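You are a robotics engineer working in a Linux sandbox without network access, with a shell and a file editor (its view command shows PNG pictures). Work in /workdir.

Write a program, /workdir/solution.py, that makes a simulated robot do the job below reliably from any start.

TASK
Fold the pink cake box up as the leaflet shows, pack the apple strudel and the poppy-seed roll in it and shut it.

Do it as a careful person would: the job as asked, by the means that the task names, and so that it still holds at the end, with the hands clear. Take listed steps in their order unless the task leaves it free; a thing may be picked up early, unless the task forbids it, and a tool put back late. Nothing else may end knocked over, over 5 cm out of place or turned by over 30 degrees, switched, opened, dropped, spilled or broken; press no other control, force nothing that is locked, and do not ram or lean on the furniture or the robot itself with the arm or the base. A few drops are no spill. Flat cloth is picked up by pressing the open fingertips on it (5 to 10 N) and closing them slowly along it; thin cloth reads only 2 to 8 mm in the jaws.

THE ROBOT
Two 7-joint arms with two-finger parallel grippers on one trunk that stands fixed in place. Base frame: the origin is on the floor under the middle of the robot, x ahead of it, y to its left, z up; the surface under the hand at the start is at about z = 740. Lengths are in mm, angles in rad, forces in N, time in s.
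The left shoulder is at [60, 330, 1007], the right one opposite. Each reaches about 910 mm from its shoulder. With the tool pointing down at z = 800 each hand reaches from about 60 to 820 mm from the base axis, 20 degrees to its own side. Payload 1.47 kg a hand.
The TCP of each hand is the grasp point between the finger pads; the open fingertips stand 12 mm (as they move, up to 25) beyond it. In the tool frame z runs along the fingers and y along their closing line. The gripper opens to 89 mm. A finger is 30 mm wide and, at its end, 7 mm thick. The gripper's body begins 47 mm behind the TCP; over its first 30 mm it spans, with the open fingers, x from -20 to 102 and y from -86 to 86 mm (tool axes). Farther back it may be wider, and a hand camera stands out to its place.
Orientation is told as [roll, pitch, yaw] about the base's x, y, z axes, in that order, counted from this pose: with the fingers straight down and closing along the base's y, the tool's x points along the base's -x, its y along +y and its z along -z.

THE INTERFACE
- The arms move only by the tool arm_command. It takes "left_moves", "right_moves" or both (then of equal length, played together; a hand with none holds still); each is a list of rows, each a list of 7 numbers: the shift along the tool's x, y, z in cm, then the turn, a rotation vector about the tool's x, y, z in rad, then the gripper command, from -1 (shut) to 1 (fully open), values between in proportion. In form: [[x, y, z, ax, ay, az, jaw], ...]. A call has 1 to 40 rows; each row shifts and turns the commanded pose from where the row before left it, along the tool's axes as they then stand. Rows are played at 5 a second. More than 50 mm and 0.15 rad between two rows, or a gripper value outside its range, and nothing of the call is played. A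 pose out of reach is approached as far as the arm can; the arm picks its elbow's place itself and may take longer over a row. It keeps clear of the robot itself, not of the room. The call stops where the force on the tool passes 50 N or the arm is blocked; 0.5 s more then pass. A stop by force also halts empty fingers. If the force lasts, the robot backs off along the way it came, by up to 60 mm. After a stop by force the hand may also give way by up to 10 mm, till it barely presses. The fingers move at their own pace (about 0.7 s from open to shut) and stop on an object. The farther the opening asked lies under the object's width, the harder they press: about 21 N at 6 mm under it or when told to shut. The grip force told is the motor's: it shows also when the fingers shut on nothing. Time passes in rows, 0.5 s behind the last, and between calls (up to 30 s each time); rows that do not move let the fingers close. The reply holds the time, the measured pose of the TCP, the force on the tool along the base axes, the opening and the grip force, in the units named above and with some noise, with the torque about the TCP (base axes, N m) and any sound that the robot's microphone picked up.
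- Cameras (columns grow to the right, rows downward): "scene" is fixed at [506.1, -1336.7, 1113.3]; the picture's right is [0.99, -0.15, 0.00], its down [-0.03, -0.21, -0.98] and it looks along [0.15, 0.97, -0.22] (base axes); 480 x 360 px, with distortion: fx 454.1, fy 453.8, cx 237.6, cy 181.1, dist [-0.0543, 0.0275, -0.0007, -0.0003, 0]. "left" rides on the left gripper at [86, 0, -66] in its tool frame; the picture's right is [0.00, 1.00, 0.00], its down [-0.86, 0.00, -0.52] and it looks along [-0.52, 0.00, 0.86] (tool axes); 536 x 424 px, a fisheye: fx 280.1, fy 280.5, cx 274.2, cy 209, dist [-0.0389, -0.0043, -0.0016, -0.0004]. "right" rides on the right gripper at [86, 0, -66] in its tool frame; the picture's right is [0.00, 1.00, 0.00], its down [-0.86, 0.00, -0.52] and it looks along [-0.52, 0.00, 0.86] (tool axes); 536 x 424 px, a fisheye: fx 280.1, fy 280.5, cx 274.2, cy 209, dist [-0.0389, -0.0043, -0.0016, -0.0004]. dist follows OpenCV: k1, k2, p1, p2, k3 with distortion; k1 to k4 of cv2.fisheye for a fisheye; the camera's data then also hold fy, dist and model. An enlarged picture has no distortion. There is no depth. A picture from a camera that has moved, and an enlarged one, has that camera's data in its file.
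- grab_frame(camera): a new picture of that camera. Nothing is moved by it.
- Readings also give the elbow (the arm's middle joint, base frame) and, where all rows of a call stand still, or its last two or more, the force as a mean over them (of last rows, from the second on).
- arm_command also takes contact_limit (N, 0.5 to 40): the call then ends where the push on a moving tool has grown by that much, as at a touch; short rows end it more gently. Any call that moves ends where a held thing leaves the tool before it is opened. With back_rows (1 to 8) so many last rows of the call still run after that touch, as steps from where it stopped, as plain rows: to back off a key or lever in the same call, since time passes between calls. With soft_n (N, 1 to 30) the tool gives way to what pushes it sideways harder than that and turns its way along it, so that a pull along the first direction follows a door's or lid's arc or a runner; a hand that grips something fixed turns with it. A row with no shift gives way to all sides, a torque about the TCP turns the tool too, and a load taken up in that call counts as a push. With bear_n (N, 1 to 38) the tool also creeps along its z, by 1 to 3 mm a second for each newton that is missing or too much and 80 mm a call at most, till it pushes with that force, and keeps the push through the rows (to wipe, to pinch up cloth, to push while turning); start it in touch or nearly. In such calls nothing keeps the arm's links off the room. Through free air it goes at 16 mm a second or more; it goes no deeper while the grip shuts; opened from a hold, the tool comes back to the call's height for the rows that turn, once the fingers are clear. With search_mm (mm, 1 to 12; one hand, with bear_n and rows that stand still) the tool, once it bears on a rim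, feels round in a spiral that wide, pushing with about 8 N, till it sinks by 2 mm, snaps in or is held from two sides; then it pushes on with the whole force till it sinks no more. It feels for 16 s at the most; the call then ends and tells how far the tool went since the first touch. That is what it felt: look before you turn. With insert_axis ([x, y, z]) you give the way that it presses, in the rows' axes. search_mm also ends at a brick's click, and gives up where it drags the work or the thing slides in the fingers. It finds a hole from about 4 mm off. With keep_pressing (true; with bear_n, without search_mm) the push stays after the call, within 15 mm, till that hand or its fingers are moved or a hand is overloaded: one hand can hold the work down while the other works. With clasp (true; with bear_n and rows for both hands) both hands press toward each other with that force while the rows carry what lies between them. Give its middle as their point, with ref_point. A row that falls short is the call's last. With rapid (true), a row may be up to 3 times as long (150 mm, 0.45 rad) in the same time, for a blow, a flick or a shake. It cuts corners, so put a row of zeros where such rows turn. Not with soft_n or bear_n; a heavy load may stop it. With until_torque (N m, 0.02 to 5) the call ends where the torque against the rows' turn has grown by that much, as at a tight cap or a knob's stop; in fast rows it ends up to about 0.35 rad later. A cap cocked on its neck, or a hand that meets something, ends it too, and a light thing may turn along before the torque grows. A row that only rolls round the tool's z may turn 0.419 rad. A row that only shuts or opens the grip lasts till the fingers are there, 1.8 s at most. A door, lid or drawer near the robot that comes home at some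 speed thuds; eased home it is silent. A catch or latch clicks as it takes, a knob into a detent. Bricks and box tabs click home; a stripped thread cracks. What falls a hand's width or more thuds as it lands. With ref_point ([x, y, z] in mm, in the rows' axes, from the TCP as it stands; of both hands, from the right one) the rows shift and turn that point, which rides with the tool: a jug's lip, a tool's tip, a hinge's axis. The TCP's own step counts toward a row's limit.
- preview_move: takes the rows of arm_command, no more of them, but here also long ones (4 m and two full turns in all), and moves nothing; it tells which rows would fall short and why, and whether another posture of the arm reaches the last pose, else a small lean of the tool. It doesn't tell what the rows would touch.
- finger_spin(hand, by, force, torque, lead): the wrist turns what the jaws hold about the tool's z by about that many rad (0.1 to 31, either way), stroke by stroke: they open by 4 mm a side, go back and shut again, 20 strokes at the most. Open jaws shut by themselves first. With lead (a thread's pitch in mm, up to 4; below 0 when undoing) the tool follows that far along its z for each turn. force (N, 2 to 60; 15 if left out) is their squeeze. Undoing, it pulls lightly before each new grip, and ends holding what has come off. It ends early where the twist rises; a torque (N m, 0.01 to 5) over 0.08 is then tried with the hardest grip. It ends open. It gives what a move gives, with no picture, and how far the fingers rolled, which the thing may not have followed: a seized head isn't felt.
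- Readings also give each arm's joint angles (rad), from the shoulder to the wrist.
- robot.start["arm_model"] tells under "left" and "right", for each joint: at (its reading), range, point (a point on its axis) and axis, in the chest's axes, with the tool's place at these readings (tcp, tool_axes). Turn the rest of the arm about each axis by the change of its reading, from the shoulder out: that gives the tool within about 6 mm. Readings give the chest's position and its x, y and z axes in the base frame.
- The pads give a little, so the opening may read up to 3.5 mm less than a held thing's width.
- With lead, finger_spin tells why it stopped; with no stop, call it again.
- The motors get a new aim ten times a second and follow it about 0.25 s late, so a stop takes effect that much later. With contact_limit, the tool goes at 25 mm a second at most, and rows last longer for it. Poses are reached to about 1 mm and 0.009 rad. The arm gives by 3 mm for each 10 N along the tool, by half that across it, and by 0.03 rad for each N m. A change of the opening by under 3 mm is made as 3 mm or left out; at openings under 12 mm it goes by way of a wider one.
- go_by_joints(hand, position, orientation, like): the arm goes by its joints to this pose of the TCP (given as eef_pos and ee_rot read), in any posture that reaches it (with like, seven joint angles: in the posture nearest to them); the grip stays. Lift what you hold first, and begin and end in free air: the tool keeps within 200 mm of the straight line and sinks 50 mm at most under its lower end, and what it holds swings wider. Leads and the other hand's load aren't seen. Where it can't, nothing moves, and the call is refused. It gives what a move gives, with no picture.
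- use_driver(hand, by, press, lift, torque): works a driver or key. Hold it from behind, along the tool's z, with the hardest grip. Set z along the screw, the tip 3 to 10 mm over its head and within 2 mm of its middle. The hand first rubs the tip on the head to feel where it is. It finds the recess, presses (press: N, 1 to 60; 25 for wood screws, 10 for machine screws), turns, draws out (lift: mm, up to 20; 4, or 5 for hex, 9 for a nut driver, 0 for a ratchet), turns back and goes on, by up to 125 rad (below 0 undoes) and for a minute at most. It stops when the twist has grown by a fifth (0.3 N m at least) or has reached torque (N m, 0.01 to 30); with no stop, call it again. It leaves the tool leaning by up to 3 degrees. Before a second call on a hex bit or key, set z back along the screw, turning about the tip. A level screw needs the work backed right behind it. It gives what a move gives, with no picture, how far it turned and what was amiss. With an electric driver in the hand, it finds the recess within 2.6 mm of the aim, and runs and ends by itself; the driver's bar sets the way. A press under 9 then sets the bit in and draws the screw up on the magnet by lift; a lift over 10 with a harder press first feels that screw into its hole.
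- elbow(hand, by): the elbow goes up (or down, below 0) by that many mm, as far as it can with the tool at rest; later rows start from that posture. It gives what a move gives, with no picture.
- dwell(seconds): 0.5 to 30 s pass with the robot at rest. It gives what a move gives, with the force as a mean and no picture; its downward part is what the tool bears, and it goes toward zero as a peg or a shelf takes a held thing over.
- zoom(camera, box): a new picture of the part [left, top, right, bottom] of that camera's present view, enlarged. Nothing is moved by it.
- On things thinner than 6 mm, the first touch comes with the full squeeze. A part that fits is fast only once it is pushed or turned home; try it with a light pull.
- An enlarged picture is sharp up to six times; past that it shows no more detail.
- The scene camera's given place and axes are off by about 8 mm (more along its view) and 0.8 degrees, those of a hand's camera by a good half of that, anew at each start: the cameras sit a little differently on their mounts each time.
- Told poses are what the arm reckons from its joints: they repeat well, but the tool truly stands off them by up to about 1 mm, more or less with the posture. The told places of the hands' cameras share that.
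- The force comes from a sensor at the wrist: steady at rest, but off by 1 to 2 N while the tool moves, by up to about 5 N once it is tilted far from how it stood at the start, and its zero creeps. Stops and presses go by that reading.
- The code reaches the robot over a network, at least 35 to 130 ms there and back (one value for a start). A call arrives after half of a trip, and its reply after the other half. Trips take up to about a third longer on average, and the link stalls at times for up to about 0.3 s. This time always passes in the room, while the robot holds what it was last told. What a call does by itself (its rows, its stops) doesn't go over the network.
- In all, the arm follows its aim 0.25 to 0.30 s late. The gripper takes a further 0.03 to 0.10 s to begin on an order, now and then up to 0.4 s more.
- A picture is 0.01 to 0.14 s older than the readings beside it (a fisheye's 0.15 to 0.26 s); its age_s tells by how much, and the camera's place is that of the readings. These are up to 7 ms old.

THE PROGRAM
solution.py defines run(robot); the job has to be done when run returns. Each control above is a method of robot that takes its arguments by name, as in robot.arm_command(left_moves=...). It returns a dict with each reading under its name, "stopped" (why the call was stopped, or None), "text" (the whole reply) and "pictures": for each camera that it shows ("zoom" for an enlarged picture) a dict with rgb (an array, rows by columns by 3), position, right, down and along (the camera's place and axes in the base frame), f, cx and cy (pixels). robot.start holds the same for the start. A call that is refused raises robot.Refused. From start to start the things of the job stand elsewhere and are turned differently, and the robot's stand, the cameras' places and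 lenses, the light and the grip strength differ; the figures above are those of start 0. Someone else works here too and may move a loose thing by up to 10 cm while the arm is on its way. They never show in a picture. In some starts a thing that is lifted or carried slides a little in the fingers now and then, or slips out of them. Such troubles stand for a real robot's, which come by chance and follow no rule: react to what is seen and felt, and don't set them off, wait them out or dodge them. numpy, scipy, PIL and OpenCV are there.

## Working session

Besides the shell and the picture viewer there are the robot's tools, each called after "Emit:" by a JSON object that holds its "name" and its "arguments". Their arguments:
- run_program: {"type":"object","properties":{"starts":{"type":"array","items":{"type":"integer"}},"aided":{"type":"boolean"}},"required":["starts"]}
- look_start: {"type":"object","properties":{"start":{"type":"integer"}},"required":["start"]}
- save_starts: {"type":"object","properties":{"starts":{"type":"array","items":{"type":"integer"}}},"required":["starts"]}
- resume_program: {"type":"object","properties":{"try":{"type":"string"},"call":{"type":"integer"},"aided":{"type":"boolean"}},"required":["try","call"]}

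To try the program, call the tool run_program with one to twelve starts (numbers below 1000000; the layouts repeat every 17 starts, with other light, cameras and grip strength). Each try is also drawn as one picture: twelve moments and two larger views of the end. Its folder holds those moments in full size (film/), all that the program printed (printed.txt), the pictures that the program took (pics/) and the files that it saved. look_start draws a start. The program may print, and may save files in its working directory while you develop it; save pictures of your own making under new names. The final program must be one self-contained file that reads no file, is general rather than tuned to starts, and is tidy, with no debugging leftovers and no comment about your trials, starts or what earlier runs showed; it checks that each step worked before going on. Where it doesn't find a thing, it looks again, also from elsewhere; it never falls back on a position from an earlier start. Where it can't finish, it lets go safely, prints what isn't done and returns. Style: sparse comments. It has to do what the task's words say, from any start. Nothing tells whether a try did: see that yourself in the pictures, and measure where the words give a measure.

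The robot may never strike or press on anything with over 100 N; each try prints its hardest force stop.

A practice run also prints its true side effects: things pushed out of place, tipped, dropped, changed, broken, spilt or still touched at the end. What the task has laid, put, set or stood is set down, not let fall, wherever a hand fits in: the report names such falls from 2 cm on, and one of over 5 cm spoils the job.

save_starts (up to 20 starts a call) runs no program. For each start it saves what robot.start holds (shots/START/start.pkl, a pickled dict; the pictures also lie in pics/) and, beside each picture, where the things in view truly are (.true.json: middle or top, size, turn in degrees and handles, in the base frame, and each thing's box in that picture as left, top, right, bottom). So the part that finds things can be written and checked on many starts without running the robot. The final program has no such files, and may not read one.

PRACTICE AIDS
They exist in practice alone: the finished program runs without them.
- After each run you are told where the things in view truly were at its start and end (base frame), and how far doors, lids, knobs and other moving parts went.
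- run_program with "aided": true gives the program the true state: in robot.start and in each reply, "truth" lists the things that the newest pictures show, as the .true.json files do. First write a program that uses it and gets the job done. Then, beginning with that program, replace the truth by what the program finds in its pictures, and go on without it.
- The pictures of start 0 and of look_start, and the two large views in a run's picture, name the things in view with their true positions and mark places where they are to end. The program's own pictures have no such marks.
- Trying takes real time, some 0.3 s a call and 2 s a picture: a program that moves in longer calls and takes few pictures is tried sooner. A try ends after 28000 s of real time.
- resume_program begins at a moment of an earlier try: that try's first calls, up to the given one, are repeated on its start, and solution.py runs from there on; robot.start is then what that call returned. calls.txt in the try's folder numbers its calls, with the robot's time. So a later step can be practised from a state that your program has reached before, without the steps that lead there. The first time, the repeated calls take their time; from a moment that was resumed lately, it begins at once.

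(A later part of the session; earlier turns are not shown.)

```bash
cd /workdir; cat my/a_motion.py; cat my/d_run.py; cat my/dev.py; cat my/build.sh; cat my/state.py
```

```text
import re
from functools import partial

import cv2
import numpy as np
from scipy import ndimage
from scipy.optimize import least_squares
from scipy.spatial.transform import Rotation as Rot

X, Y, Z = np.eye(3)
DOWN = np.diag([-1.0, 1.0, -1.0])
HANDS = ('left', 'right')
OTHER = {'left': 'right', 'right': 'left'}
JOINT_GIVE = np.array([0.2, 0.7, 2.0, 1.0, 5.7, 3.6, 0.0]) * 1e-6


class Upset(Exception):
    """A step went wrong and is to be begun again."""


class Failed(Exception):
    """The job cannot be finished."""


def vec(*v):
    return np.array(v, float)


def unit(v):
    return v / np.linalg.norm(v)


def sin(deg):
    return np.sin(np.radians(deg))


def cos(deg):
    return np.cos(np.radians(deg))


def turn(axis, deg):
    return Rot.from_rotvec(np.radians(deg) * unit(axis)).as_matrix()


def upright(camera_side):
    """Tool axes with the fingers down and the camera on the given side."""
    x = unit(camera_side * vec(1, 1, 0))
    return np.array([x, np.cross(-Z, x), -Z]).T


def leaning(R, toward, deg):
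    return turn(np.cross(Z, toward), deg) @ R


def raised(pose, by):
    return pose[0] + by * Z, pose[1], pose[2]


def tip_length(width):
    """How far the fingertips stand beyond the TCP at this opening."""
    return np.sqrt(55.0 ** 2 - (width / 2 - 9) ** 2) - 29.9


def tip_corner(R, way):
    """From the TCP to that corner of the shut fingers' end which leads along the way."""
    return R @ (vec(15, 7, 0) * np.clip(R.T @ way * 20, -1, 1) + vec(0, 0, tip_length(0)))


def cut_into_rows(start, poses, step):
    """The way from the start through the poses in short steps: as poses, and as rows for the robot."""
    (p, R, width), way, rows = start, [], []
    for target, tool, opening in poses:
        spin = Rot.from_matrix(R.T @ tool).as_rotvec()
        n = int(np.ceil(max(np.linalg.norm(target - p) / step, np.linalg.norm(spin) / 0.13, 1e-9)))
        for i in range(1, n + 1):
            jaw = width + (opening - width) * i / n
            rows.append([float(v) for v in (*(R.T @ (target - p) / n / 10), *(spin / n), np.clip(jaw / 44.5 - 1, -1, 1))])
            R = R @ Rot.from_rotvec(spin / n).as_matrix()
            way.append((p + (target - p) * i / n, R, jaw))
        p, R, width = way[-1] = target, tool, opening
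    return way, rows


class Arm:
    """Kinematics of one arm, to ask for postures that are far from the joints' ends."""

    def __init__(self, model, chest):
        self.zero = np.array(model['at'])
        self.points = np.array(model['point']) + chest
        self.axes = np.array([unit(np.array(a, float)) for a in model['axis']])
        self.tcp = np.array(model['tcp']) + chest
        self.tool = Rot.from_matrix(np.array(model['tool_axes']).T).as_matrix()
        self.shoulder = self.points[0]

    def forward(self, q):
        R, t, points, axes = np.eye(3), np.zeros(3), [], []
        for point, axis, angle in zip(self.points, self.axes, q - self.zero):
            points.append(R @ point + t)
            axes.append(R @ axis)
            E = cv2.Rodrigues(axis * angle)[0]
            t, R = t + R @ (point - E @ point), R @ E
        return R @ self.tcp + t, R @ self.tool, np.array(points), np.array(axes)

    def posture(self, p, R):
        wrist = p - 247 * R[:, 2] - self.shoulder
        heading, sign = np.arctan2(wrist[1], wrist[0]), np.sign(self.axes[0, 2])
        roll = (heading - np.arctan2(R[1, 0], R[0, 0]) + np.pi) % (2 * np.pi) - np.pi
        q = vec(sign * heading, 0.3, 0, 1.5, 0, 1.2, sign * roll)
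        for i in range(50):
            at, tool, points, axes = self.forward(q)
            error = np.r_[(p - at) / 300, cv2.Rodrigues(R @ tool.T)[0].ravel()]
            J = np.vstack([np.cross(axes, at - points).T / 300, axes.T])
            inverse = J.T @ np.linalg.inv(J @ J.T + 1e-4 * np.eye(6))
            step = inverse @ error
            if i < 38:
                step -= (np.eye(7) - inverse @ J) @ (q * vec(0, 0, 0.4, 0, 0.2, 0, 0))
            q += step * min(1, 0.4 / (np.abs(step).max() + 1e-9))
        return q


class Motion:
    """Moves the hands through poses (position, tool axes, opening) given in the base frame."""

    def __init__(self, robot):
        self.robot, self.now = robot, robot.start
        chest = np.array(robot.start['chest position'], float)
        self.arm = {h: Arm(robot.start['arm_model'][h], chest) for h in HANDS}
        self.aim = {h: (*self.pose(h), min(self.width(h), 89)) for h in HANDS}
        self.last, self.parked, self.clicks = 'left', set(), 0

    def note(self, reply):
        if 'left_eef_pos' in reply:
            self.now = reply
        self.clicks += sum(line.count('click') for line in reply['text'].splitlines() if line.startswith('heard'))
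        return reply

    def call(self, control, **arguments):
        try:
            return self.note(getattr(self.robot, control)(**arguments))
        except self.robot.Refused as refusal:
            raise Upset(str(refusal))

    def pose(self, hand):
        R = Rot.from_euler('xyz', self.now[hand + '_ee_rot']).as_matrix() @ DOWN
        return np.array(self.now[hand + '_eef_pos'], float), R

    def width(self, hand):
        return self.now[hand + '_gripper_width']

    def force(self, hand):
        return np.array(self.now[hand + '_ft_force'], float)

    def sync(self, hand):
        self.aim[hand] = (*self.pose(hand), self.aim[hand][2])

    def against(self, hand, pose, force):
        """What to ask for, so that the arm stands at the pose while the force bears on the fingertips."""
        p, R, opening = pose
        at, _, points, axes = self.arm[hand].forward(np.array(self.now[hand + '_joint angles']))
        J = np.vstack([np.cross(axes, at - points).T, axes.T])
        give = J @ (JOINT_GIVE * (J.T @ np.r_[force, np.cross(24 * R[:, 2], force)]))
        shift = give[:3] + 0.06 * force + 0.3 * R[:, 2] * (R[:, 2] @ force)
        return p - shift, Rot.from_rotvec(-give[3:]).as_matrix() @ R, opening

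    def go(self, hand, *poses, step=40, **options):
        """Runs straight through the poses."""
        self.last = hand
        self.parked.discard(hand)
        for _ in range(20):
            way, rows = cut_into_rows(self.aim[hand], poses, step)
            reply = self.call('arm_command', **{hand + '_moves': rows[:40]}, **options)
            stop = reply['stopped'] or ''
            done = int(re.search(r'row (\d+)', stop)[1]) - 1 if 'left the tool' in stop else min(len(rows), 40)
            self.aim[hand] = target = way[min(done, len(way) - 1, 39)]
            if stop or 'approached as far as' in reply['text']:
                self.sync(hand)
                if 'left the tool' in stop:
                    self.check_hold(hand)
                elif stop or np.linalg.norm(self.aim[hand][0] - target[0]) > 12:
                    raise Upset(stop or f'the {hand} hand fell short of a pose')
            poses = way[done:]
            if not poses:
                return
        raise Upset(f'the {hand} hand is stopped again and again')

    def check_hold(self, hand):
        """Called where the robot tells that something has left the fingers, as card that they only brush does."""

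    def shift(self, hand, by, **options):
        p, R, opening = self.aim[hand]
        self.go(hand, (p + by, R, opening), **options)

    def jaws(self, hand, opening):
        p, R, _ = self.aim[hand]
        self.go(hand, *[(p, R, opening)] * 2)

    def travel(self, hand, pose):
        """Goes through free air to the pose, in a fresh posture."""
        p, R, opening = pose
        self.parked.discard(hand)
        self.call('go_by_joints', hand=hand, position=p.tolist(), like=self.arm[hand].posture(p, R).tolist(),
                  orientation=Rot.from_matrix(R @ DOWN).as_euler('xyz').tolist())
        if self.now['stopped']:
            self.sync(hand)
            raise Upset(self.now['stopped'])
        self.aim[hand] = p, R, self.aim[hand][2]
        if abs(opening - self.aim[hand][2]) > 1:
            self.jaws(hand, opening)

    def park(self, hand):
        if hand not in self.parked:
            self.travel(hand, (vec(400, 380 if hand == 'left' else -540, 1030), upright(X), self.aim[hand][2]))
            self.parked.add(hand)

    def lean_needed(self, hand, point, upright_reach=680):
        """The way to the shoulder, and by how much the tool must lean that way to reach the point."""
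        way = (self.arm[hand].shoulder - point) * vec(1, 1, 0)
        return unit(way), float(np.degrees(np.arcsin(np.clip((np.linalg.norm(way) - upright_reach) / 271, 0, 0.82))))

    def lean_along(self, hand, point, way, least=0):
        """By how much the tool must lean along the way to reach the point."""
        offset = (point - self.arm[hand].shoulder) * vec(1, 1, 0)
        return next((a for a in range(least, 40) if np.linalg.norm(offset + 271 * sin(a) * way) < 660), 40)

    def wait(self, seconds):
        self.call('dwell', seconds=seconds)


def run(robot):
    job = Job(robot)
    to_do = [('finding the blank and sliding it into reach', partial(job.attempt, job.lay_out)),
             ('folding the sides, the ears and the front wall', job.fold_tray),
             ('folding the wings, the flap and the back wall', job.fold_lid),
             ('packing the pastries', job.pack_all),
             ('shutting the lid', job.shut)]
    try:
        while to_do:
            to_do[0][1]()
            to_do.pop(0)
        print('The box is folded, packed and shut.')
    except Failed as failure:
        print(f'Given up, as {failure}. Not done:', '; '.join(name for name, _ in to_do))
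    job.let_go()


# ---- development only ----
from PIL import Image
np.set_printoptions(precision=1, suppress=True, linewidth=200)
MODEL = {'left': {'at': [0.67108, -0.30072, -0.26512, 2.22599, -0.08343, 1.20794, -2.69461], 'range': [[-3.05433, 3.05433], [-2.02458, 2.05949], [-3.05433, 3.05433], [-0.05236, 3.15905], [-3.05433, 3.05433], [-1.65806, 3.10669], [-3.05433, 3.05433]], 'point': [[60.0, 330.0, 0.0], [60.0, 330.0, 0.0], [-8.0, 384.0, 279.9], [38.5, 364.6, 294.9], [354.7, 220.2, 245.4], [354.7, 220.2, 245.4], [423.3, 187.4, 148.3]], 'axis': [[0.0, 0.0, -1.0], [0.6218, 0.7832, 0.0], [0.2319, -0.1841, -0.9551], [0.4041, 0.9114, -0.0776], [-0.843, 0.404, 0.3553], [0.4323, 0.9017, 0.0004], [0.0002, -0.0005, 1.0]], 'slides': [False, False, False, False, False, False, False], 'tcp': [423.2, 187.5, -1.5], 'tool_axes': [[-1.0, 0.0, 0.0002], [0.0, 1.0, 0.0005], [-0.0002, 0.0005, -1.0]]}, 'right': {'at': [1.39155, -0.5681, -0.7957, 2.07939, -0.39567, 1.48772, -2.42793], 'range': [[-3.05433, 3.05433], [-2.02458, 2.05949], [-3.05433, 3.05433], [-0.05236, 3.15905], [-3.05433, 3.05433], [-1.65806, 3.10669], [-3.05433, 3.05433]], 'point': [[60.0, -330.0, 0.0], [60.0, -330.0, 0.0], [31.9, -485.1, 247.0], [74.3, -461.3, 266.7], [356.0, -256.2, 310.1], [356.0, -256.2, 310.1], [413.5, -206.3, 213.2]], 'axis': [[0.0, 0.0, 1.0], [-0.984, 0.1783, 0.0], [-0.0959, -0.5294, 0.8429], [-0.5813, 0.7172, 0.3843], [0.7525, 0.6535, -0.0816], [-0.6557, 0.755, 0.0002], [0.001, 0.0011, -1.0]], 'slides': [False, False, False, False, False, False, False], 'tcp': [413.7, -206.1, 63.4], 'tool_axes': [[-1.0, -0.0015, -0.001], [-0.0015, 1.0, 0.0011], [0.001, 0.0011, -1.0]]}}
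TRUTH = {}
_note = Motion.note
def _dev_note(self, reply):
    for t in reply.get('truth') or []:
        TRUTH[t['name'].replace('pink cake box ', '')] = t
    extra = [l for l in reply.get('text', '').split('\n') if 'approached' in l or 'clear of' in l]
    if extra: print('  !', extra[0][:230], [np.round(reply[h + '_joint angles'], 2).tolist() for h in HANDS if extra[0].startswith(h)])
    if reply.get('stopped'): print('  STOP', str(reply['stopped'])[:200])
    for l in reply.get('text', '').split('\n'):
        if any(w in l for w in ('sound', 'click', 'heard', 'thud', 'crack')): print('  SOUND', l[:150])
    return _note(self, reply)
Motion.note = _dev_note
def angles():
    b = TRUTH.get('pink cake box')
    if not b: return ''
    if not hasattr(angles, 'last'): angles.last = {}
    new = {n: round(t['now']) for n, t in TRUTH.items() if 'now' in t}
    changed = [n for n in new if abs(new[n] - angles.last.get(n, 0)) > 1]
    angles.last.update({n: new[n] for n in changed})
    short = lambda n: n.replace('right', 'R').replace('left', 'L').replace('front', 'f').replace('back', 'b').replace(' ', '')
    return ' '.join(f"{short(n)}={t['now']:.0f}" for n, t in TRUTH.items() if n in changed) + f" |{b['centre'][0]:.0f} {b['centre'][1]:.0f} {(b['yaw'] + 360) % 360 - 180:.0f}" + (f" z={b['centre'][2]} tilt={b['tilt']}" if b['tilt'] or b['centre'][2] > 742 else '')
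def dbg(job, label, hand=None, *more):
    s = ''
    if hand:
        p, _ = job.pose(hand); B = job.box.R
        s = f"p={B.T @ (p - job.box.origin)} e={B.T @ (p - job.aim[hand][0])} F={B.T @ job.force(hand)} w={job.width(hand)}"
    print(f"{job.now['time']:.0f}", label, s, *more, angles())

import pickle, time as _time
NAMES = {n: n.replace('near', 'right').replace('far', 'left').replace('wing', 'lid wing').replace('flap', 'lid flap') for n in Box.PANELS}
def true_box(T=None):
    T = T or TRUTH
    if 'pink cake box' not in T: return None
    b = T['pink cake box']; box = Box(*b['centre'][:2], (b['yaw'] + 360) % 360 - 180)
    for n, m in NAMES.items():
        if m in T and 'now' in T[m]: box.angles[n] = T[m]['now'] if abs(T[m]['now']) > 0.3 else 0.0
    return box
LOG = {'n': 0, 'calls': 0}
_look = Sight.look
def _dev_look(self, hand):
    view = _look(self, hand)
    LOG['n'] += 1
    import traceback
    who = '_'.join(f.name for f in traceback.extract_stack()[:-1] if f.name not in ('run', '<module>', 'work', 'attempt', 'watch', 'ready', '<lambda>') and f.filename == _look.__code__.co_filename and not f.name.startswith('_dev'))
    pickle.dump(dict(picture=view.lens, hand=hand, mount=self.mount[hand].copy(), wood=self.wood[hand], truth=dict(TRUTH), fresh=[t['name'] for t in self.now.get('truth') or []], who=who,
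                     box=(self.box.origin, self.box.yaw, dict(self.box.angles)), pastries=[(p.name, p.origin, p.yaw) for p in self.pastries], time=self.now['time']), open(f"v{LOG['n']:03d}.pkl", 'wb'))
    return view
Sight.look = _dev_look
_fit = fit
def fit(thing, views, loose=None, mounts=(), **k):
    r = _fit(thing, views, loose, mounts, **k)
    if loose is None and not mounts and not k and isinstance(thing, Box): return r
    s = f"    v{LOG['n']} {thing.name[:5]} share={r[0]:.2f} doubt={r[1]:.1f}"
    if isinstance(thing, Box):
        t = true_box()
        s += f" err={np.r_[thing.origin[:2] - t.origin[:2], thing.yaw - t.yaw]}" if t else f" at={np.r_[thing.origin[:2], thing.yaw]}"
        if loose: s += ' ' + ' '.join(f"{n}={a:.0f}" + (f"/{t.angles[n]:.0f}" if t else '') for n, a in thing.angles.items() if (abs(a - t.angles[n]) > 4 if t else abs(a - fit.last.get(n, 0)) > 3))
        if loose: fit.last = dict(thing.angles)
        if len(mounts): s += f" mount={mounts[0]}"
    elif thing.name in TRUTH:
        t = TRUTH[thing.name]; s += f" err={thing.origin + 15 * Z - t['centre']} {(thing.yaw - t['yaw']) % 180 - 90:.0f}"
    else: s += f" at={thing.origin} {thing.yaw:.0f}"
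    print(s)
    return r
fit.last = {}
def save_state(job, name):
    pickle.dump({k: getattr(job, k, None) for k in ('mount', 'wood', 'edge')} | dict(box=(job.box.origin, job.box.yaw, job.box.angles), goal=job.goal.origin,
                pastries=[(p.name, p.origin, p.yaw) for p in job.pastries]), open(name + '.state', 'wb'))
def make(robot, state=None):
    robot.start.setdefault('arm_model', MODEL)
    robot.start.setdefault('chest position', [0, 0, 1007.1])
    job = Job(robot); job.note({'text': '', **robot.start})
    if state:
        d = pickle.loads(state)
        job.mount, job.wood, job.edge, job.goal = d['mount'], d['wood'], d['edge'], Frame(*d['goal'][:2], 0)
        job.box.origin, job.box.yaw, job.box.angles = d['box']
        job.pastries = [Pastry(n, o[0], o[1], y, o[2]) for n, o, y in d['pastries']]
    return job

_inspect = Sight.inspect
def _dev_inspect(self, *a, **k):
    _inspect(self, *a, **k)
    if hasattr(self, 'goal'): save_state(self, f"t{self.now['time']:07.1f}")
Sight.inspect = _dev_inspect
#!/bin/bash
# usage: build.sh < run-part
cd /workdir; cat my/a_motion.py my/b_vision.py my/c_job.py my/dev.py > solution.py; cat >> solution.py; python3 -m py_compile solution.py
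# usage: state.py RUN NAME|time  -> prints STATE = ... (and the call to stderr)
import sys,glob,base64,os
d=glob.glob(f'/workdir/runs/{sys.argv[1]}*')[0]
try:
    t=float(sys.argv[2]); f=min(glob.glob(d+'/t0*.state')+glob.glob(d+'/t1*.state'),key=lambda f:abs(float(os.path.basename(f)[1:-6])-t)); t=float(os.path.basename(f)[1:-6])
    print(f,[l for l in open(d+'/calls.txt') if 'grab' in l and abs(float(l.split()[1])-t)<0.3],file=sys.stderr)
except ValueError: f=f'{d}/{sys.argv[2]}.state'
print(f"import base64; STATE = base64.b64decode({base64.b64encode(open(f,'rb').read())!r})")
```

```bash
cd /workdir; cat my/b_vision.py
```

```text
COUNTER = 740.0
BOARD = COUNTER + 14
CARD = 3.0
SPLAYED = -35.0


def mirrored(*half):
    return np.array([*half, *[(-x, y) for x, y in half[::-1]]], float)


def cut_pattern():
    """Each panel of the flat blank: its parent, the way out from its crease, and its outline, begun on the crease."""
    panels = {
        'floor': (None, Y, mirrored((91.5, -96.5), (91.5, 96.5))),
        'front wall': ('floor', Y, mirrored((94, 96.5), (94, 144.5))),
        'wall top': ('front wall', Y, mirrored((90, 144.5), (90, 151.5))),
        'inner wall': ('wall top', Y, mirrored((90, 151.5), (87, 196.5), (69, 196.5), (69, 199.5), (34, 199.5), (34, 196.5))),
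        'back wall': ('floor', -Y, mirrored((91.5, -96.5), (91.5, -144.5))),
        'lid': ('back wall', -Y, mirrored((87, -144.5), (87, -327.5))),
        'flap': ('lid', -Y, mirrored((81.5, -327.5), (70, -367)))}
    for name, sign in (('near', -1), ('far', 1)):
        side = name + ' side'
        for panel, parent, way, outline in (
                ('side', 'floor', sign * X, ((91.5, -93.3), (139.5, -93.3), (139.5, 93.3), (91.5, 93.3))),
                ('front ear', side, Y, ((95, 93.3), (138.5, 93.3), (138.5, 132), (128.5, 152), (95, 152))),
                ('back ear', side, -Y, ((95, -93.3), (138.5, -93.3), (138.5, -128), (128, -147.5), (95, -147.5))),
                ('wing', 'lid', sign * X, ((87, -150.5), (94, -152.5), (102, -157.5), (109, -164.5), (118, -177.5),
                                           (126, -194.5), (126, -305), (87, -320)))):
            panels[f'{name} {panel}'] = parent, way, np.array(outline, float) * (sign, 1)
    return panels


def grid(xs, ys):
    return np.stack(np.meshgrid(xs, ys, [0.0]), -1).reshape(-1, 3)


def steps(half, step):
    return np.arange(-(half // step), half // step + 1) * float(step)


class Sheet:
    """A flat outline, with points along its rim and over its face."""

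    def __init__(self, outline, thickness):
        self.thickness = thickness
        corners = np.c_[outline, np.zeros(len(outline))]
        sense = np.sign(cv2.contourArea(outline.astype(np.float32), True))
        loop, rim, normal = [], [], []
        for a, b in zip(corners, np.roll(corners, -1, 0)):
            length = np.linalg.norm(b - a)
            loop += list(np.linspace(a, b, 1 + int(length / 12), endpoint=False))
            for s in steps(length / 2 - 3, 5):
                rim.append((a + b) / 2 + s * unit(b - a))
                normal.append(sense * np.cross(unit(b - a), Z))
        self.loop, self.rim, self.normal = np.array(loop), np.array(rim), np.array(normal)
        half = np.ptp(outline, axis=0) / 2
        points = (corners.min(0) + corners.max(0)) / 2 + grid(steps(half[0] - 2, 20), steps(half[1] - 2, 20))
        self.face = points[[cv2.pointPolygonTest(outline.astype(np.float32), (x, y), False) > 0 for x, y, _ in points]]


class Frame:
    """A place on the counter and a turn about the vertical."""

    def __init__(self, x, y, yaw, z=COUNTER):
        self.origin, self.yaw = vec(x, y, z), yaw

    @property
    def R(self):
        return turn(Z, self.yaw)

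    def at(self, *p):
        return self.origin + self.R @ vec(*p)

    def way(self, x, y):
        return self.R @ vec(x, y, 0)

    def local(self, point):
        return (point - self.origin) @ self.R


class Box(Frame):
    """The box as it is folded so far. Its origin lies under the middle of its floor, y points to the front wall."""

    name, least_step = 'pink cake box', 0.3
    PANELS = cut_pattern()
    SHEETS = {name: Sheet(outline, CARD) for name, (_, _, outline) in PANELS.items()}

    def __init__(self, *place):
        super().__init__(*place)
        self.angles = dict.fromkeys(self.PANELS, 0.0)

    def parts(self):
        placed = {None: (self.R, self.origin + CARD / 2 * Z)}
        for name, (parent, way, outline) in self.PANELS.items():
            R, t = placed[parent]
            if self.angles[name]:
                fold, hinge = turn(vec(way[1], -way[0], 0), self.angles[name]), vec(*outline[0], 0)
                R, t = R @ fold, t + R @ (hinge - fold @ hinge)
            placed[name] = R, t
        return [(self.SHEETS[name], *placed[name]) for name in self.PANELS]

    def holds(self, thing):
        return np.abs(self.local(thing.origin)[:2]).max() < 85

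    def probes(self):
        points = np.vstack([sheet.face @ R.T + t for sheet, R, t in self.parts()])
        return self.local(points), np.full(len(points), 1 / len(points))

    @staticmethod
    def colour(view):
        """How much each pixel has the thing's colour, how that counts in a search, and where it can be told."""
        return view.pink, np.clip(4 * view.pink - 2.8, -1, 1) * view.known, view.known


class Pastry(Frame):
    """A bar with rounded edges, 150 mm long along its x."""

    least_step = 0.3
    LAYERS = [(z, Sheet(mirrored((x, -y), (x, y)), 0)) for x, y, z in ((73, 25, 12), (73, 25, 21), (71, 18, 29))]

    def __init__(self, name, *place):
        super().__init__(*place)
        self.name = name

    def parts(self):
        return [(sheet, self.R, self.origin + height * Z) for height, sheet in self.LAYERS]

    @staticmethod
    def probes():
        inside = grid(steps(64, 16), (-15, 0, 15)) + 26 * Z
        around = np.vstack([grid(steps(64, 16), (-41, 41)), grid((-90, 90), (-15, 0, 15))]) + 12 * Z
        return np.vstack([inside, around]), np.r_[np.full(len(inside), 1 / len(inside)), np.full(len(around), -1 / len(around))]

    def colour(self, view):
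        tint, match = (view.brown, view.brown) if self.name == 'poppy-seed roll' else (view.bright, view.cream)
        return tint, np.clip(match, 0, 1) * view.known, view.clear


class View:
    """A hand camera's picture. `mount` corrects the camera's told place (mm) and axes (degrees)."""

    def __init__(self, picture, mount):
        self.lens, self.mount = picture, mount
        self.told = np.array([picture[k] for k in ('right', 'down', 'along')], float).T
        self.rgb = cv2.GaussianBlur(picture['rgb'].astype(np.float32), (0, 0), 0.8) + 1

    @property
    def eye(self):
        return np.array(self.lens['position'], float) + self.told @ self.mount[:3]

    def project(self, points):
        lens = self.lens
        x, y, z = np.moveaxis((points - self.eye) @ (self.told @ cv2.Rodrigues(np.radians(self.mount[3:]))[0]), -1, 0)
        r = np.sqrt(x * x + y * y) + 1e-9
        t = np.minimum(np.arctan2(r, z), 1.5)
        scale = t * np.polyval([*lens['dist'][::-1], 1], t * t) / r
        return np.stack([lens['cx'] + lens['f'] * x * scale, lens['cy'] + lens['fy'] * y * scale], -1)

    @staticmethod
    def read(image, pixels):
        flat = pixels.reshape(-1, pixels.shape[-2], 2).astype(np.float32)
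        return cv2.remap(image, flat, None, cv2.INTER_LINEAR).reshape(*pixels.shape[:-1], *image.shape[2:])

    def wood(self):
        """The colour of the counter's top."""
        colours = self.read(self.rgb, self.project(grid(range(450, 750, 10), range(-400, 400, 10)) + COUNTER * Z))
        R, G, B = colours.T
        return np.median(colours[(G > 35) & (B < 0.86 * G) & (R < 1.6 * G)], axis=0)

    def sort_colours(self, wood):
        R, G, B = np.moveaxis(self.rgb / wood, -1, 0)
        red, blue = R / G, B / G
        rows, columns = np.indices(G.shape)
        down, right = (rows - self.lens['cy']) / self.lens['fy'], (columns - self.lens['cx']) / self.lens['f']
        dark = ndimage.binary_dilation(ndimage.binary_opening(R < 0.24, iterations=3), iterations=2)
        grey = ndimage.binary_dilation(ndimage.binary_opening((red < 0.93) & (blue > 1.2), iterations=3), iterations=3)
        self.clear = ((down < 0.58) & (np.hypot(down, right) < 0.98) & ~dark).astype(np.float32)
        self.known = self.clear * ~grey
        self.pink = np.clip(np.minimum((blue - 1) / 0.5, (3.38 * red + 1.42 * blue - 4.8) / 0.8), 0, 1.5)
        brown = np.clip(np.minimum(np.log(R / B) / 0.55, np.log(red) / 0.3), 0, 1.2)
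        glossy = cv2.morphologyEx(cv2.blur(brown, (3, 3)), cv2.MORPH_CLOSE, cv2.getStructuringElement(cv2.MORPH_ELLIPSE, (45, 45)))
        self.brown = np.maximum(brown, glossy * np.clip((red - 0.98) / 0.06, 0, 1) * (self.pink < 0.7) * (G < 1.1))
        self.woody = np.where((np.abs(red - 1) < 0.08) & (np.abs(blue - 1) < 0.12) & (G > 0.5), 1, -1) * self.known * (self.pink < 0.8)
        exposure = np.median(np.r_[G[self.woody > 0], 1])
        self.bright = np.clip(np.log(R / exposure) / 0.3, -1, 2) - 2 * self.pink
        self.cream = np.log(G / exposure) / 0.4 - 3 * np.clip(np.maximum(blue - 1.33, red - 1.05) / 0.15, 0, 1)

    def faces(self, thing):
        """The thing's sheets, each moved to its face that looks at the camera."""
        eye = self.eye
        return [(sheet, R, t + R[:, 2] * np.sign((eye - t) @ R[:, 2]) * sheet.thickness / 2) for sheet, R, t in thing.parts()]

    def draw(self, thing):
        mask = np.zeros(self.known.shape, np.float32)
        for sheet, R, t in self.faces(thing):
            cv2.fillPoly(mask, [np.round(self.project(sheet.loop @ R.T + t) * 16).astype(np.int32)], 1, shift=4)
        return mask

    def rim(self, thing, outward=0):
        return self.project(np.vstack([(sheet.rim + outward * sheet.normal) @ R.T + t for sheet, R, t in self.faces(thing)]))

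    def edges(self, thing, reach):
        """For the points of the thing's silhouette: their numbers, the normals, and where the picture has the edge."""
        rim, mask = self.rim(thing), self.draw(thing)
        ahead = self.project(np.vstack([(sheet.rim + np.cross(Z, sheet.normal)) @ R.T + t for sheet, R, t in self.faces(thing)])) - rim
        normal = ahead[:, ::-1] * (1, -1) / (np.linalg.norm(ahead, axis=1, keepdims=True) + 1e-9)
        normal *= np.where(((self.rim(thing, 1) - rim) * normal).sum(1, keepdims=True) < 0, -1, 1)
        across = steps(reach + 4, 0.5)
        lines = rim[:, None] + across[:, None] * normal[:, None]
        drawn = self.read(mask, lines)
        free = (drawn[:, (across >= 1.5) & (across <= 6)].max(1) < 0.5) & (drawn[:, (across <= -1) & (across >= -4)].min(1) > 0.5)
        tint, _, known = (self.read(image, lines) for image in thing.colour(self))
        known = ndimage.minimum_filter1d(known, 15) > 0.9
        step = ndimage.correlate1d(tint, np.r_[np.ones(6), 0, -np.ones(6)] / 6, mode='nearest') * known
        step[:, np.abs(across) > reach] = 0
        best = np.argmax(step * (1 - 0.3 * np.abs(across) / reach), axis=1)
        fall = np.maximum(-np.gradient(tint, axis=1), 0) ** 2 * (np.abs(across - across[best, None]) <= 2.5) + 1e-12
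        expected = free & known[:, len(across) // 2]
        found = np.flatnonzero(free & (step[np.arange(len(best)), best] > thing.least_step))
        return found, normal[found], (rim + normal * (fall @ across / fall.sum(1))[:, None])[found], expected.sum()


def sweep(thing, views, half, step, turns):
    """The best place within reach of the thing's present one, for each of the turns, best first."""
    points, weights = thing.probes()
    shifts, found = grid(steps(half[0], step), steps(half[1], step)), []
    maps = [thing.colour(view)[1] for view in views]
    for yaw in thing.yaw + turns:
        places = thing.origin + shifts[:, None] + points @ turn(Z, yaw).T
        score = sum(view.read(image, view.project(places)) @ weights for view, image in zip(views, maps)) / len(views)
        score -= 1e-5 * (np.linalg.norm(shifts, axis=1) + 3 * abs(yaw - thing.yaw))
        found.append((score.max(), thing.origin + shifts[score.argmax()], yaw))
    return sorted(found, key=lambda f: -f[0])


def search(thing, views, half, turns):
    """Moves the thing to where it covers its colour best."""
    finer = []
    for _, thing.origin, thing.yaw in sweep(thing, views, half, 14, turns)[:4]:
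        finer.append(sweep(thing, views, (16, 16), 4, steps(6, 2))[0])
    score, thing.origin, thing.yaw = max(finer, key=lambda f: f[0])
    return score


def fit(thing, views, loose=None, mounts=(), near=100):
    """Lays the thing's silhouette on the pictures' edges. Frees the loose panels by so many degrees, and the mounts.

    Returns the share of the silhouette that lies on an edge, and how far off the thing's ends may be."""
    loose = loose or {}
    first = np.r_[thing.origin[:2], thing.yaw, [thing.angles[name] for name in loose], np.zeros(6 * len(mounts))]
    doubt = np.r_[near, near, near / 3, list(loose.values()), np.tile([3, 3, 3, 0.4, 0.4, 0.4], len(mounts))]

    def misfit(values):
        thing.origin, thing.yaw = vec(*values[:2], thing.origin[2]), values[2]
        for name, angle in zip(loose, values[3:]):
            thing.angles[name] = angle
        for mount, part in zip(mounts, values[3 + len(loose):].reshape(-1, 6)):
            mount[:] = part
        off = np.concatenate([((view.rim(thing)[found] - edge) * normal).sum(1) for view, (found, normal, edge, _) in zip(views, seen)])
        return np.r_[np.sign(off) * np.sqrt(np.log1p((off / scale) ** 2)) * scale / 2, (values - first) / doubt]

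    values = first.copy()
    values[len(first) - 6 * len(mounts):] = np.ravel(mounts)
    for reach, scale in ((14, 4), (8, 2), (4, 1), (3, 0.7)):
        seen = [view.edges(thing, reach) for view in views]
        result = least_squares(misfit, values, x_scale=doubt, max_nfev=8)
        values = result.x
        off = misfit(values)[:-len(first)]
    spread = np.linalg.inv(result.jac.T @ result.jac)
    share = (np.abs(off) < 0.45).sum() / max(sum(s[3] for s in seen), 30)
    return share, np.sqrt(spread[0, 0] + spread[1, 1] + 3.5 ** 2 * spread[2, 2])


def scan(box, view, panels):
    """Sets the panels to the angle whose silhouette fits the picture best."""
    angles, scores = np.arange(0, 121, 3), []
    for angle in angles:
        box.angles.update(dict.fromkeys(panels, float(angle)))
        scores.append((view.draw(box) * box.colour(view)[1]).sum())
    box.angles.update(dict.fromkeys(panels, float(angles[np.argmax(np.array(scores) - 0.1 * np.abs(angles - 90))])))


def scan_ear(box, view, ear):
    """An ear that is folded in shows as the line of its cut edge over the pink floor."""
    angles, scores = np.arange(30, 121, 3), []
    x, y = np.sign(box.PANELS[ear][2][0])
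    line = np.array([[(138.5 * x, along * y, off) for along in range(104, 131, 2)] for off in (-4.5, 0, 4.5)])
    for angle in angles:
        box.angles[ear] = float(angle)
        _, R, t = box.parts()[list(box.PANELS).index(ear)]
        before, on, behind = view.read(view.pink, view.project(line @ R.T + t)).mean(1)
        scores.append(min(before, behind) - on)
    box.angles[ear] = float(angles[np.argmax(scores)]) if max(scores) > 0.25 else SPLAYED


def counter_edge(views):
    xs = np.arange(250, 600, 2.0)
    votes = sum(view.read(view.woody, view.project(grid(xs, range(-450, 400, 10)) + COUNTER * Z)) for view in views)
    return xs[np.argmin(np.cumsum(votes.reshape(-1, len(xs)).sum(0)))]
```

```bash
cd /workdir; sed -n 1,330p my/c_job.py
```

```text
FRONT = ('front wall', 'wall top', 'inner wall')
BACK = ('lid', 'back wall')
SIDES = {'near': -1, 'far': 1}
EAR_FOLDED = 68
CARRIED = 64
GRIP = 46
FORK = 36


class Sight(Motion):
    """Keeps track of the box and the pastries with the hands' cameras."""

    def __init__(self, robot):
        super().__init__(robot)
        self.mount, self.wood = {h: np.zeros(6) for h in HANDS}, {}
        self.box = Box(600, -200, 0)
        self.pastries = [Pastry(name, 640, 130, 0, BOARD) for name in ('apple strudel', 'poppy-seed roll')]

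    def look(self, hand):
        self.wait(0.5)
        view = View(self.call('grab_frame', camera=hand)['pictures'][hand], self.mount[hand])
        if hand not in self.wood:
            self.wood[hand] = view.wood()
        view.sort_colours(self.wood[hand])
        return view

    def watch(self, hand, target, side=X, distance=330, slant=0):
        """Looks down at the target, slanting toward the side on which the camera is."""
        self.park(OTHER[hand])
        R, shoulder = leaning(upright(side), side, slant - 15), self.arm[hand].shoulder
        offset = R @ (distance * vec(sin(15), 0, -cos(15)) - vec(86, 0, -66))
        for lean in range(0, 50, 3):
            tilt = leaning(np.eye(3), shoulder - target, lean)
            if np.linalg.norm(target + tilt @ (offset - 247 * R[:, 2]) - shoulder) < 670:
                break
        self.travel(hand, (target + tilt @ offset, tilt @ R, 89))
        return self.look(hand)

    def survey(self):
        """Finds the counter's edge, the blank and the pastries."""
        views = []
        for dx, dy in ((0, 0), (-60, -130), (60, 130)):
            views += [self.watch('left', vec(670 + dx, 130 + dy, COUNTER), distance=460),
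                      self.watch('right', vec(560 + dx, -250 + dy, COUNTER), distance=430)]
            self.box = Box(600, -200, 0)
            for pastry in self.pastries:
                pastry.origin = vec(640, 100, BOARD)
            if (search(self.box, views[-1:], (230, 380), steps(179, 8)) > 0.45
                    and all(search(pastry, views[-2:-1], (260, 330), steps(89, 12)) > 0.5 for pastry in self.pastries)):
                self.edge = counter_edge(views)
                for pastry in self.pastries:
                    fit(pastry, views[-2:-1])
                return
        raise Upset('the blank and the pastries were not all found')

    def calibrate(self, hand):
        """Learns from three views of the flat blank how the camera sits on its mount."""
        views = [self.watch(hand, self.box.at(0, y, 0), *view) for y, *view in ((-80, X, 330, 0), (-60, -Y, 240, 25), (0, Y, 240, 25))]
        self.mount[hand][:] = 0
        search(self.box, views, (140, 140), steps(40, 8))
        if fit(self.box, views, mounts=[self.mount[hand]])[0] < 0.8:
            raise Upset(f"the {hand} camera's views of the blank do not agree")

    def inspect(self, *folds):
        """Finds the box and measures how far the given folds stand."""
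        box = self.box
        distance = 400 if box.angles['lid'] else 330
        for wide, shift in ((False, 0), (True, 0), (True, -130), (True, 130)):
            if shift or not wide:
                view = self.watch('right', box.at(0, -80, 0) + shift * Y, distance=distance + abs(shift) / 2)
            before = box.origin, box.yaw, dict(box.angles)
            if wide:
                search(box, [view], (210, 210), steps(56, 8))
            fit(box, [view])
            for panels in folds:
                scan_ear(box, view, panels[0]) if panels[0].endswith(' ear') else scan(box, view, panels)
            share, doubt = fit(box, [view], {name: 3 for name, angle in box.angles.items() if angle})
            if share > 0.7 and doubt < 2:
                return self.inspect_lid() if box.angles['lid'] > 72 else None
            box.origin, box.yaw, box.angles = before
        raise Upset('the box was not found')

    def inspect_lid(self):
        """A lid that stands a little ajar shows only in a flat view."""
        box = self.box
        view = self.watch('right', box.at(0, 0, 30), box.way(0, -1), 330, 58)
        box.angles.update({'back wall': 90.0, 'flap': 90.0})
        scan(box, view, ['lid'])
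        if fit(box, [view], {'lid': 3}, near=3)[0] < 0.6:
            raise Upset('the lid was not made out')

    def find(self, pastry):
        """Finds the pastry from close above, after a search from higher up if it is not there."""
        for target in (None, pastry.origin, self.box.origin, vec(620, 130, COUNTER), vec(560, 250, COUNTER)):
            if target is not None:
                pastry.origin = vec(*target[:2], BOARD)
                if search(pastry, [self.watch('left', target, distance=430)], (200, 260), steps(89, 12)) < 0.5:
                    continue
            view, before = self.watch('left', pastry.origin, distance=300), (pastry.origin, pastry.yaw)
            if search(pastry, [view], (115, 115), steps(89, 12)) > 0.5:
                fits = []
                for support in (COUNTER + CARD,) if self.box.holds(pastry) else (BOARD, COUNTER):
                    pastry.origin = vec(*pastry.origin[:2], support)
                    fits.append((fit(pastry, [view])[0] - 0.1 * (support == COUNTER), pastry.origin, pastry.yaw))
                share, pastry.origin, pastry.yaw = max(fits, key=lambda f: f[0])
                if share > 0.4:
                    return
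            pastry.origin, pastry.yaw = before
        raise Upset(f'the {pastry.name} was not found')

    @staticmethod
    def confirm(thing, view, near=1.5):
        """Checks that the thing has stayed in its place."""
        before = thing.origin, thing.yaw
        share, _ = fit(thing, [view], near=near)
        if share < 0.4 or np.linalg.norm(thing.origin - before[0]) > 6 * near:
            thing.origin, thing.yaw = before
            raise Upset(f'the {thing.name} has moved')


class Crease:
    """A crease that lies on the counter, with the panel that is to be folded about it."""

    def __init__(self, point, inward, length):
        self.point, self.inward, self.length = point + CARD / 2 * Z, inward, length

    def outward(self, angle):
        return sin(angle) * Z - cos(angle) * self.inward

    def onward(self, angle):
        return cos(angle) * Z + sin(angle) * self.inward

    def face(self, angle, radius):
        """A point of the panel's outer face when it is folded up by the angle."""
        return self.point + radius * self.outward(angle) - CARD / 2 * self.onward(angle)


class Folding(Sight):
    """Folds with the shut fingers of one hand while the other holds the card down."""

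    holding, locked = None, False

    def tip_at(self, hand, R, corner, point, force=0 * Z):
        return self.against(hand, (point - corner, R, 0), force)

    def lower(self, hand, pose):
        """Comes down to just over the pose, feeling for anything in the way."""
        self.travel(hand, raised(pose, 120))
        self.go(hand, raised(pose, 62))
        self.go(hand, raised(pose, 5), contact_limit=8)

    def hold(self, hand, spot, newtons, brace=0 * Z):
        """Presses the card on the counter, leaning away from the other hand."""
        point, force = self.box.at(*spot, CARD), newtons * Z + brace
        if hand == 'left':
            way, lean = self.lean_needed(hand, point, 650)
            R = leaning(upright(-way), way, max(lean, 25))
        else:
            way = self.box.way(0, -1)
            R = leaning(upright(way), way, 20)
        pose = point - tip_corner(R, -Z), R, 0
        self.lower(hand, pose)
        self.go(hand, pose, *[self.against(hand, pose, force * k) for k in (0.3, 0.6, 1, 1)])
        self.holding = hand, pose
        for _ in range(3):
            missing = force - self.force(hand)
            if np.linalg.norm(missing) < 3:
                break
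            self.go(hand, *[self.against(hand, self.aim[hand], missing)] * 2)
        dbg(self, 'hold', hand)
        if self.force(hand)[2] < 0.7 * newtons:
            raise Upset('the card is not held')

    def clear(self):
        """Draws both hands back, the holding one last."""
        holder, pose = self.holding or (OTHER[self.last], None)
        self.holding = None
        for hand in (OTHER[holder], holder):
            if hand == holder and pose:
                self.go(hand, pose, raised(pose, 10), raised(pose, 120))
            p, R, opening = self.aim[hand]
            if p[2] < COUNTER + 100:
                p = p - 40 * R[:, 2]
            height = COUNTER + (280 if hand == 'right' and self.box.angles['flap'] else 150)
            if p[2] < height - 20:
                self.go(hand, (p, R, opening), (vec(*p[:2], height), R, opening))

    def drag(self, start, run):
        """Presses the shut fingers lightly on the card and slides it along."""
        way, lean = max((self.lean_needed('right', p) for p in (start, start + run)), key=lambda v: v[1])
        R = leaning(upright(-Y), way, max(lean, 5))
        at = partial(self.tip_at, 'right', R, tip_corner(R, -Z))
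        self.lower('right', at(start))
        path = [at(start + run * s, 7 * Z - 3 * unit(run)) for s in np.linspace(0, 1, 2 + int(np.linalg.norm(run) / 20))]
        self.go('right', at(start), at(start, 7 * Z), *path, path[-1])
        dbg(self, 'dragged', 'right')
        self.go('right', at(start + run), at(start + run + 130 * Z))

    def place(self, goal, slack=15):
        """Walks the box to the goal, one end at a time, the leading end first."""
        box = self.box
        front = 40 if box.angles['near side'] else 120
        for _ in range(10):
            spots = []
            for y in (front, -270):
                x = next((x for x in range(0, 80, 10) if box.at(x * (not box.angles['near side']), y, 0)[0] > self.edge + 25), 0)
                spots.append((box.at(x, y, CARD), goal.at(x, y, 0) - box.at(x, y, 0), box.way(0, np.sign(y))))
            if max(np.linalg.norm(run) for _, run, _ in spots) < slack:
                return
            start, run, _ = max(spots, key=lambda s: np.linalg.norm(s[1]) + 0.5 * s[1] @ s[2])
            self.drag(start, run)
            box.origin = box.origin + 0.7 * run
            self.inspect()
            slack = 15
        raise Upset('the box could not be slid to its place')

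    def pry_up(self, hand, crease, R, push, moment, gap=7, least=0.25):
        """Lifts a flat panel by the friction of the fingers on its edge. Returns how far the box slid."""
        corner, length = tip_corner(R, crease.inward - 2 * Z), crease.length
        at = partial(self.tip_at, hand, R, corner)

        def pry(a, share=1.0):
            force = share * (push * crease.outward(a) - min(a / 12, 1) * moment / length * crease.onward(a))
            return at(crease.face(a, length - share * push / 5) + moved, force)

        start, edge, moved = crease.face(0, length + gap), crease.face(0, length), 0 * Z
        self.go(hand, at(start + 110 * Z), at(start + 20 * Z), at(start + 5 * Z), at(crease.face(0, length + 7), 1.5 * Z),
                at(edge, 2.5 * Z - 1.5 * crease.inward), at(edge, 2.5 * Z - 0.5 * push * crease.inward), pry(0), pry(0))
        for _ in range(4):
            missing = push + self.force(hand) @ crease.inward
            if abs(missing) < 0.13 * push:
                break
            moved = moved + 0.7 * missing * crease.inward
            if np.linalg.norm(moved) > 12:
                raise Upset("the fingers did not catch the panel's edge")
            self.go(hand, pry(0), pry(0))
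        self.go(hand, *[pry(a) for a in (4, 8, 12, 17, 23, 30, 38, 46, 54, 62)])
        p, tool = self.pose(hand)
        reached = p + tool @ R.T @ corner - crease.point
        slid = np.clip(reached @ crease.inward + np.sqrt(max((length - push / 8) ** 2 - reached[2] ** 2, 0)), -4, 8)
        dbg(self, 'pried', hand, round(slid, 1))
        if self.force(hand) @ crease.outward(60) < least * push:
            raise Upset("the fingers lost the panel's edge")
        self.go(hand, pry(52, 0.7), pry(40, 0.4), pry(28, 0), at(crease.face(25, length + gap + 3) + slid * crease.inward))
        return slid * crease.inward

    def fold_over(self, hand, panel, crease, R, angle, slide=0 * Z, last_push=5):
        """Takes a panel from behind and folds it far over, so that it springs back to about upright."""
        at, length = partial(self.tip_at, hand, R, tip_corner(R, crease.inward - 2 * Z)), crease.length
        behind = crease.face(25, length + 10) + slide
        if self.box.angles[panel] < 18:
            moved, path = slide + self.pry_up(hand, crease, R, 15, 255), []
        else:
            moved, path = slide + 2 * crease.inward, [at(behind + 90 * Z)]
        path += [at(behind + moved - slide - 15 * Z)] * 2
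        for a in (22, 28, 35, 43, *np.linspace(52, angle, 10)):
            point = crease.face(a, length) + np.interp(a, (22, 52), (10, 7)) * R[:, 2] if a < 95 else crease.face(a, length - 7)
            way = crease.inward if a < 95 else crease.onward(a)
            path.append(at(point + moved, -np.interp(a, (22, 35, 138, 150), (3, 5, 5, last_push)) * way))
        self.go(hand, *path)
        self.wait(5)
        dbg(self, 'over', hand)
        free = crease.face(75, length + 15) + moved
        self.go(hand, *[at(crease.face(a, length - 7) + moved) for a in (angle - 25, 105)], at(free), at(free + 70 * Z))

    def ready(self, hand, pose, spot, newtons, brace=0 * Z):
        """Brings the folding hand to the pose and has the other hold the card at the spot."""
        self.park(OTHER[hand])
        self.travel(hand, pose)
        self.hold(OTHER[hand], spot, newtons, brace)
        self.confirm(self.box, self.look(hand))

    def fold_side(self, name, more):
        box, side = self.box, SIDES[name]
        inward, back = box.way(-side, 0), box.way(0, -1)
        R = leaning(leaning(upright(back), back, 15), inward, 5 if side < 0 else 12)
        self.ready('right', (box.at(150 * side, -40, 140), R, 0), (-30 * side, 45), 25, 7 * inward)
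        self.fold_over('right', name + ' side', Crease(box.at(91.5 * side, 15, 0), inward, 48), R, 156 + more, 65 * back, 18)
        box.angles.update({f'{name} {end} ear': SPLAYED for end in ('front', 'back')})

    def ear_path(self, hand, side, end, angle):
        """A sweep of the shut fingers round the ear's upright crease."""
        box = self.box
        way, lean = self.lean_needed(hand, box.at(135 * side, 130 * end, 0))
        R = leaning(upright(box.way(1, 0) if hand == 'left' else box.way(0, -1)), way, lean)
        tip, path = tip_length(0) * R[:, 2], []
        for a in np.linspace(-65, angle, 15):
            along, normal = box.way(-side * sin(a), end * cos(a)), box.way(-side * cos(a), -end * sin(a))
            half = 1.5 + (14 * (abs(sin(a)) + abs(cos(a))) if a < 90 else (tip_corner(R, normal) - tip) @ normal)
            path.append((box.at(96 * side, 93.3 * end, 22) + 36 * along - half * normal - tip, R, 0))
        return path

    def fold_ears(self, name, more):
        hand, end, spot = ('left', 1, (0, -60)) if name == 'front' else ('right', -1, (-30, 45))
        sides = [sign for side, sign in SIDES.items() if self.box.angles[f'{side} {name} ear'] < EAR_FOLDED]
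        self.ready(hand, raised(self.ear_path(hand, sides[0], end, 160)[0], 100), spot, 25)
        for side in sides:
            path = self.ear_path(hand, side, end, 160 + more)
            self.go(hand, raised(path[0], 80))
            self.go(hand, *path, path[-1], step=30)
            dbg(self, 'ear', hand)
            self.go(hand, *path[-2:7:-2], raised(path[8], 80), step=30)

    def fold_front(self, more):
        """Raises the front wall, rolls the inner wall over the ears and presses its tabs into the slots."""
        box = self.box
        inward, back = box.way(0, -1), box.way(-1, 0)
        level = leaning(upright(-back), back, self.lean_along('left', box.at(0, 55, 0), back, 19))
        R = leaning(level, inward, 5)
        self.ready('left', (box.at(0, 205, 140), R, 0), (0, -60), 25)
        flat = box.angles['inner wall'] < 10
        moved = self.pry_up('left', Crease(box.at(0, 144.5, 0), inward, 52), R, 12, 175) if flat else 0 * Z
        wall = Crease(box.at(0, 96.5, 0) + moved, inward, 48)

        def raising(a, bend, force):
            """The fingers behind the inner wall's end while the front wall stands at a."""
            top = wall.point + 48 * wall.outward(a) + 7 * wall.outward(a + 0.84 * bend) - 1.5 * wall.onward(a + bend)
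            tool = leaning(level, inward, np.interp(a, (30, 80), (-20, 0)))
            point = top + 45 * wall.outward(a + bend) - 10 * wall.outward(max(a + bend, 70))
            return self.tip_at('left', tool, tip_corner(tool, inward - 2 * Z), point, -force * wall.onward(a + bend))

        def straddle(inner, height, outer=None, force=0 * Z):
            """The inner finger's end and the outer pad at these places across the front wall."""
            opening = 0 if outer is None else outer - inner
            tip = box.at(0, inner + opening / 2, height) + moved / 2
            return self.against('left', (tip - level @ vec(-15, 0, tip_length(opening)), level, opening), force)

        go, first = partial(self.go, 'left'), raising(0, 25, 0)
```

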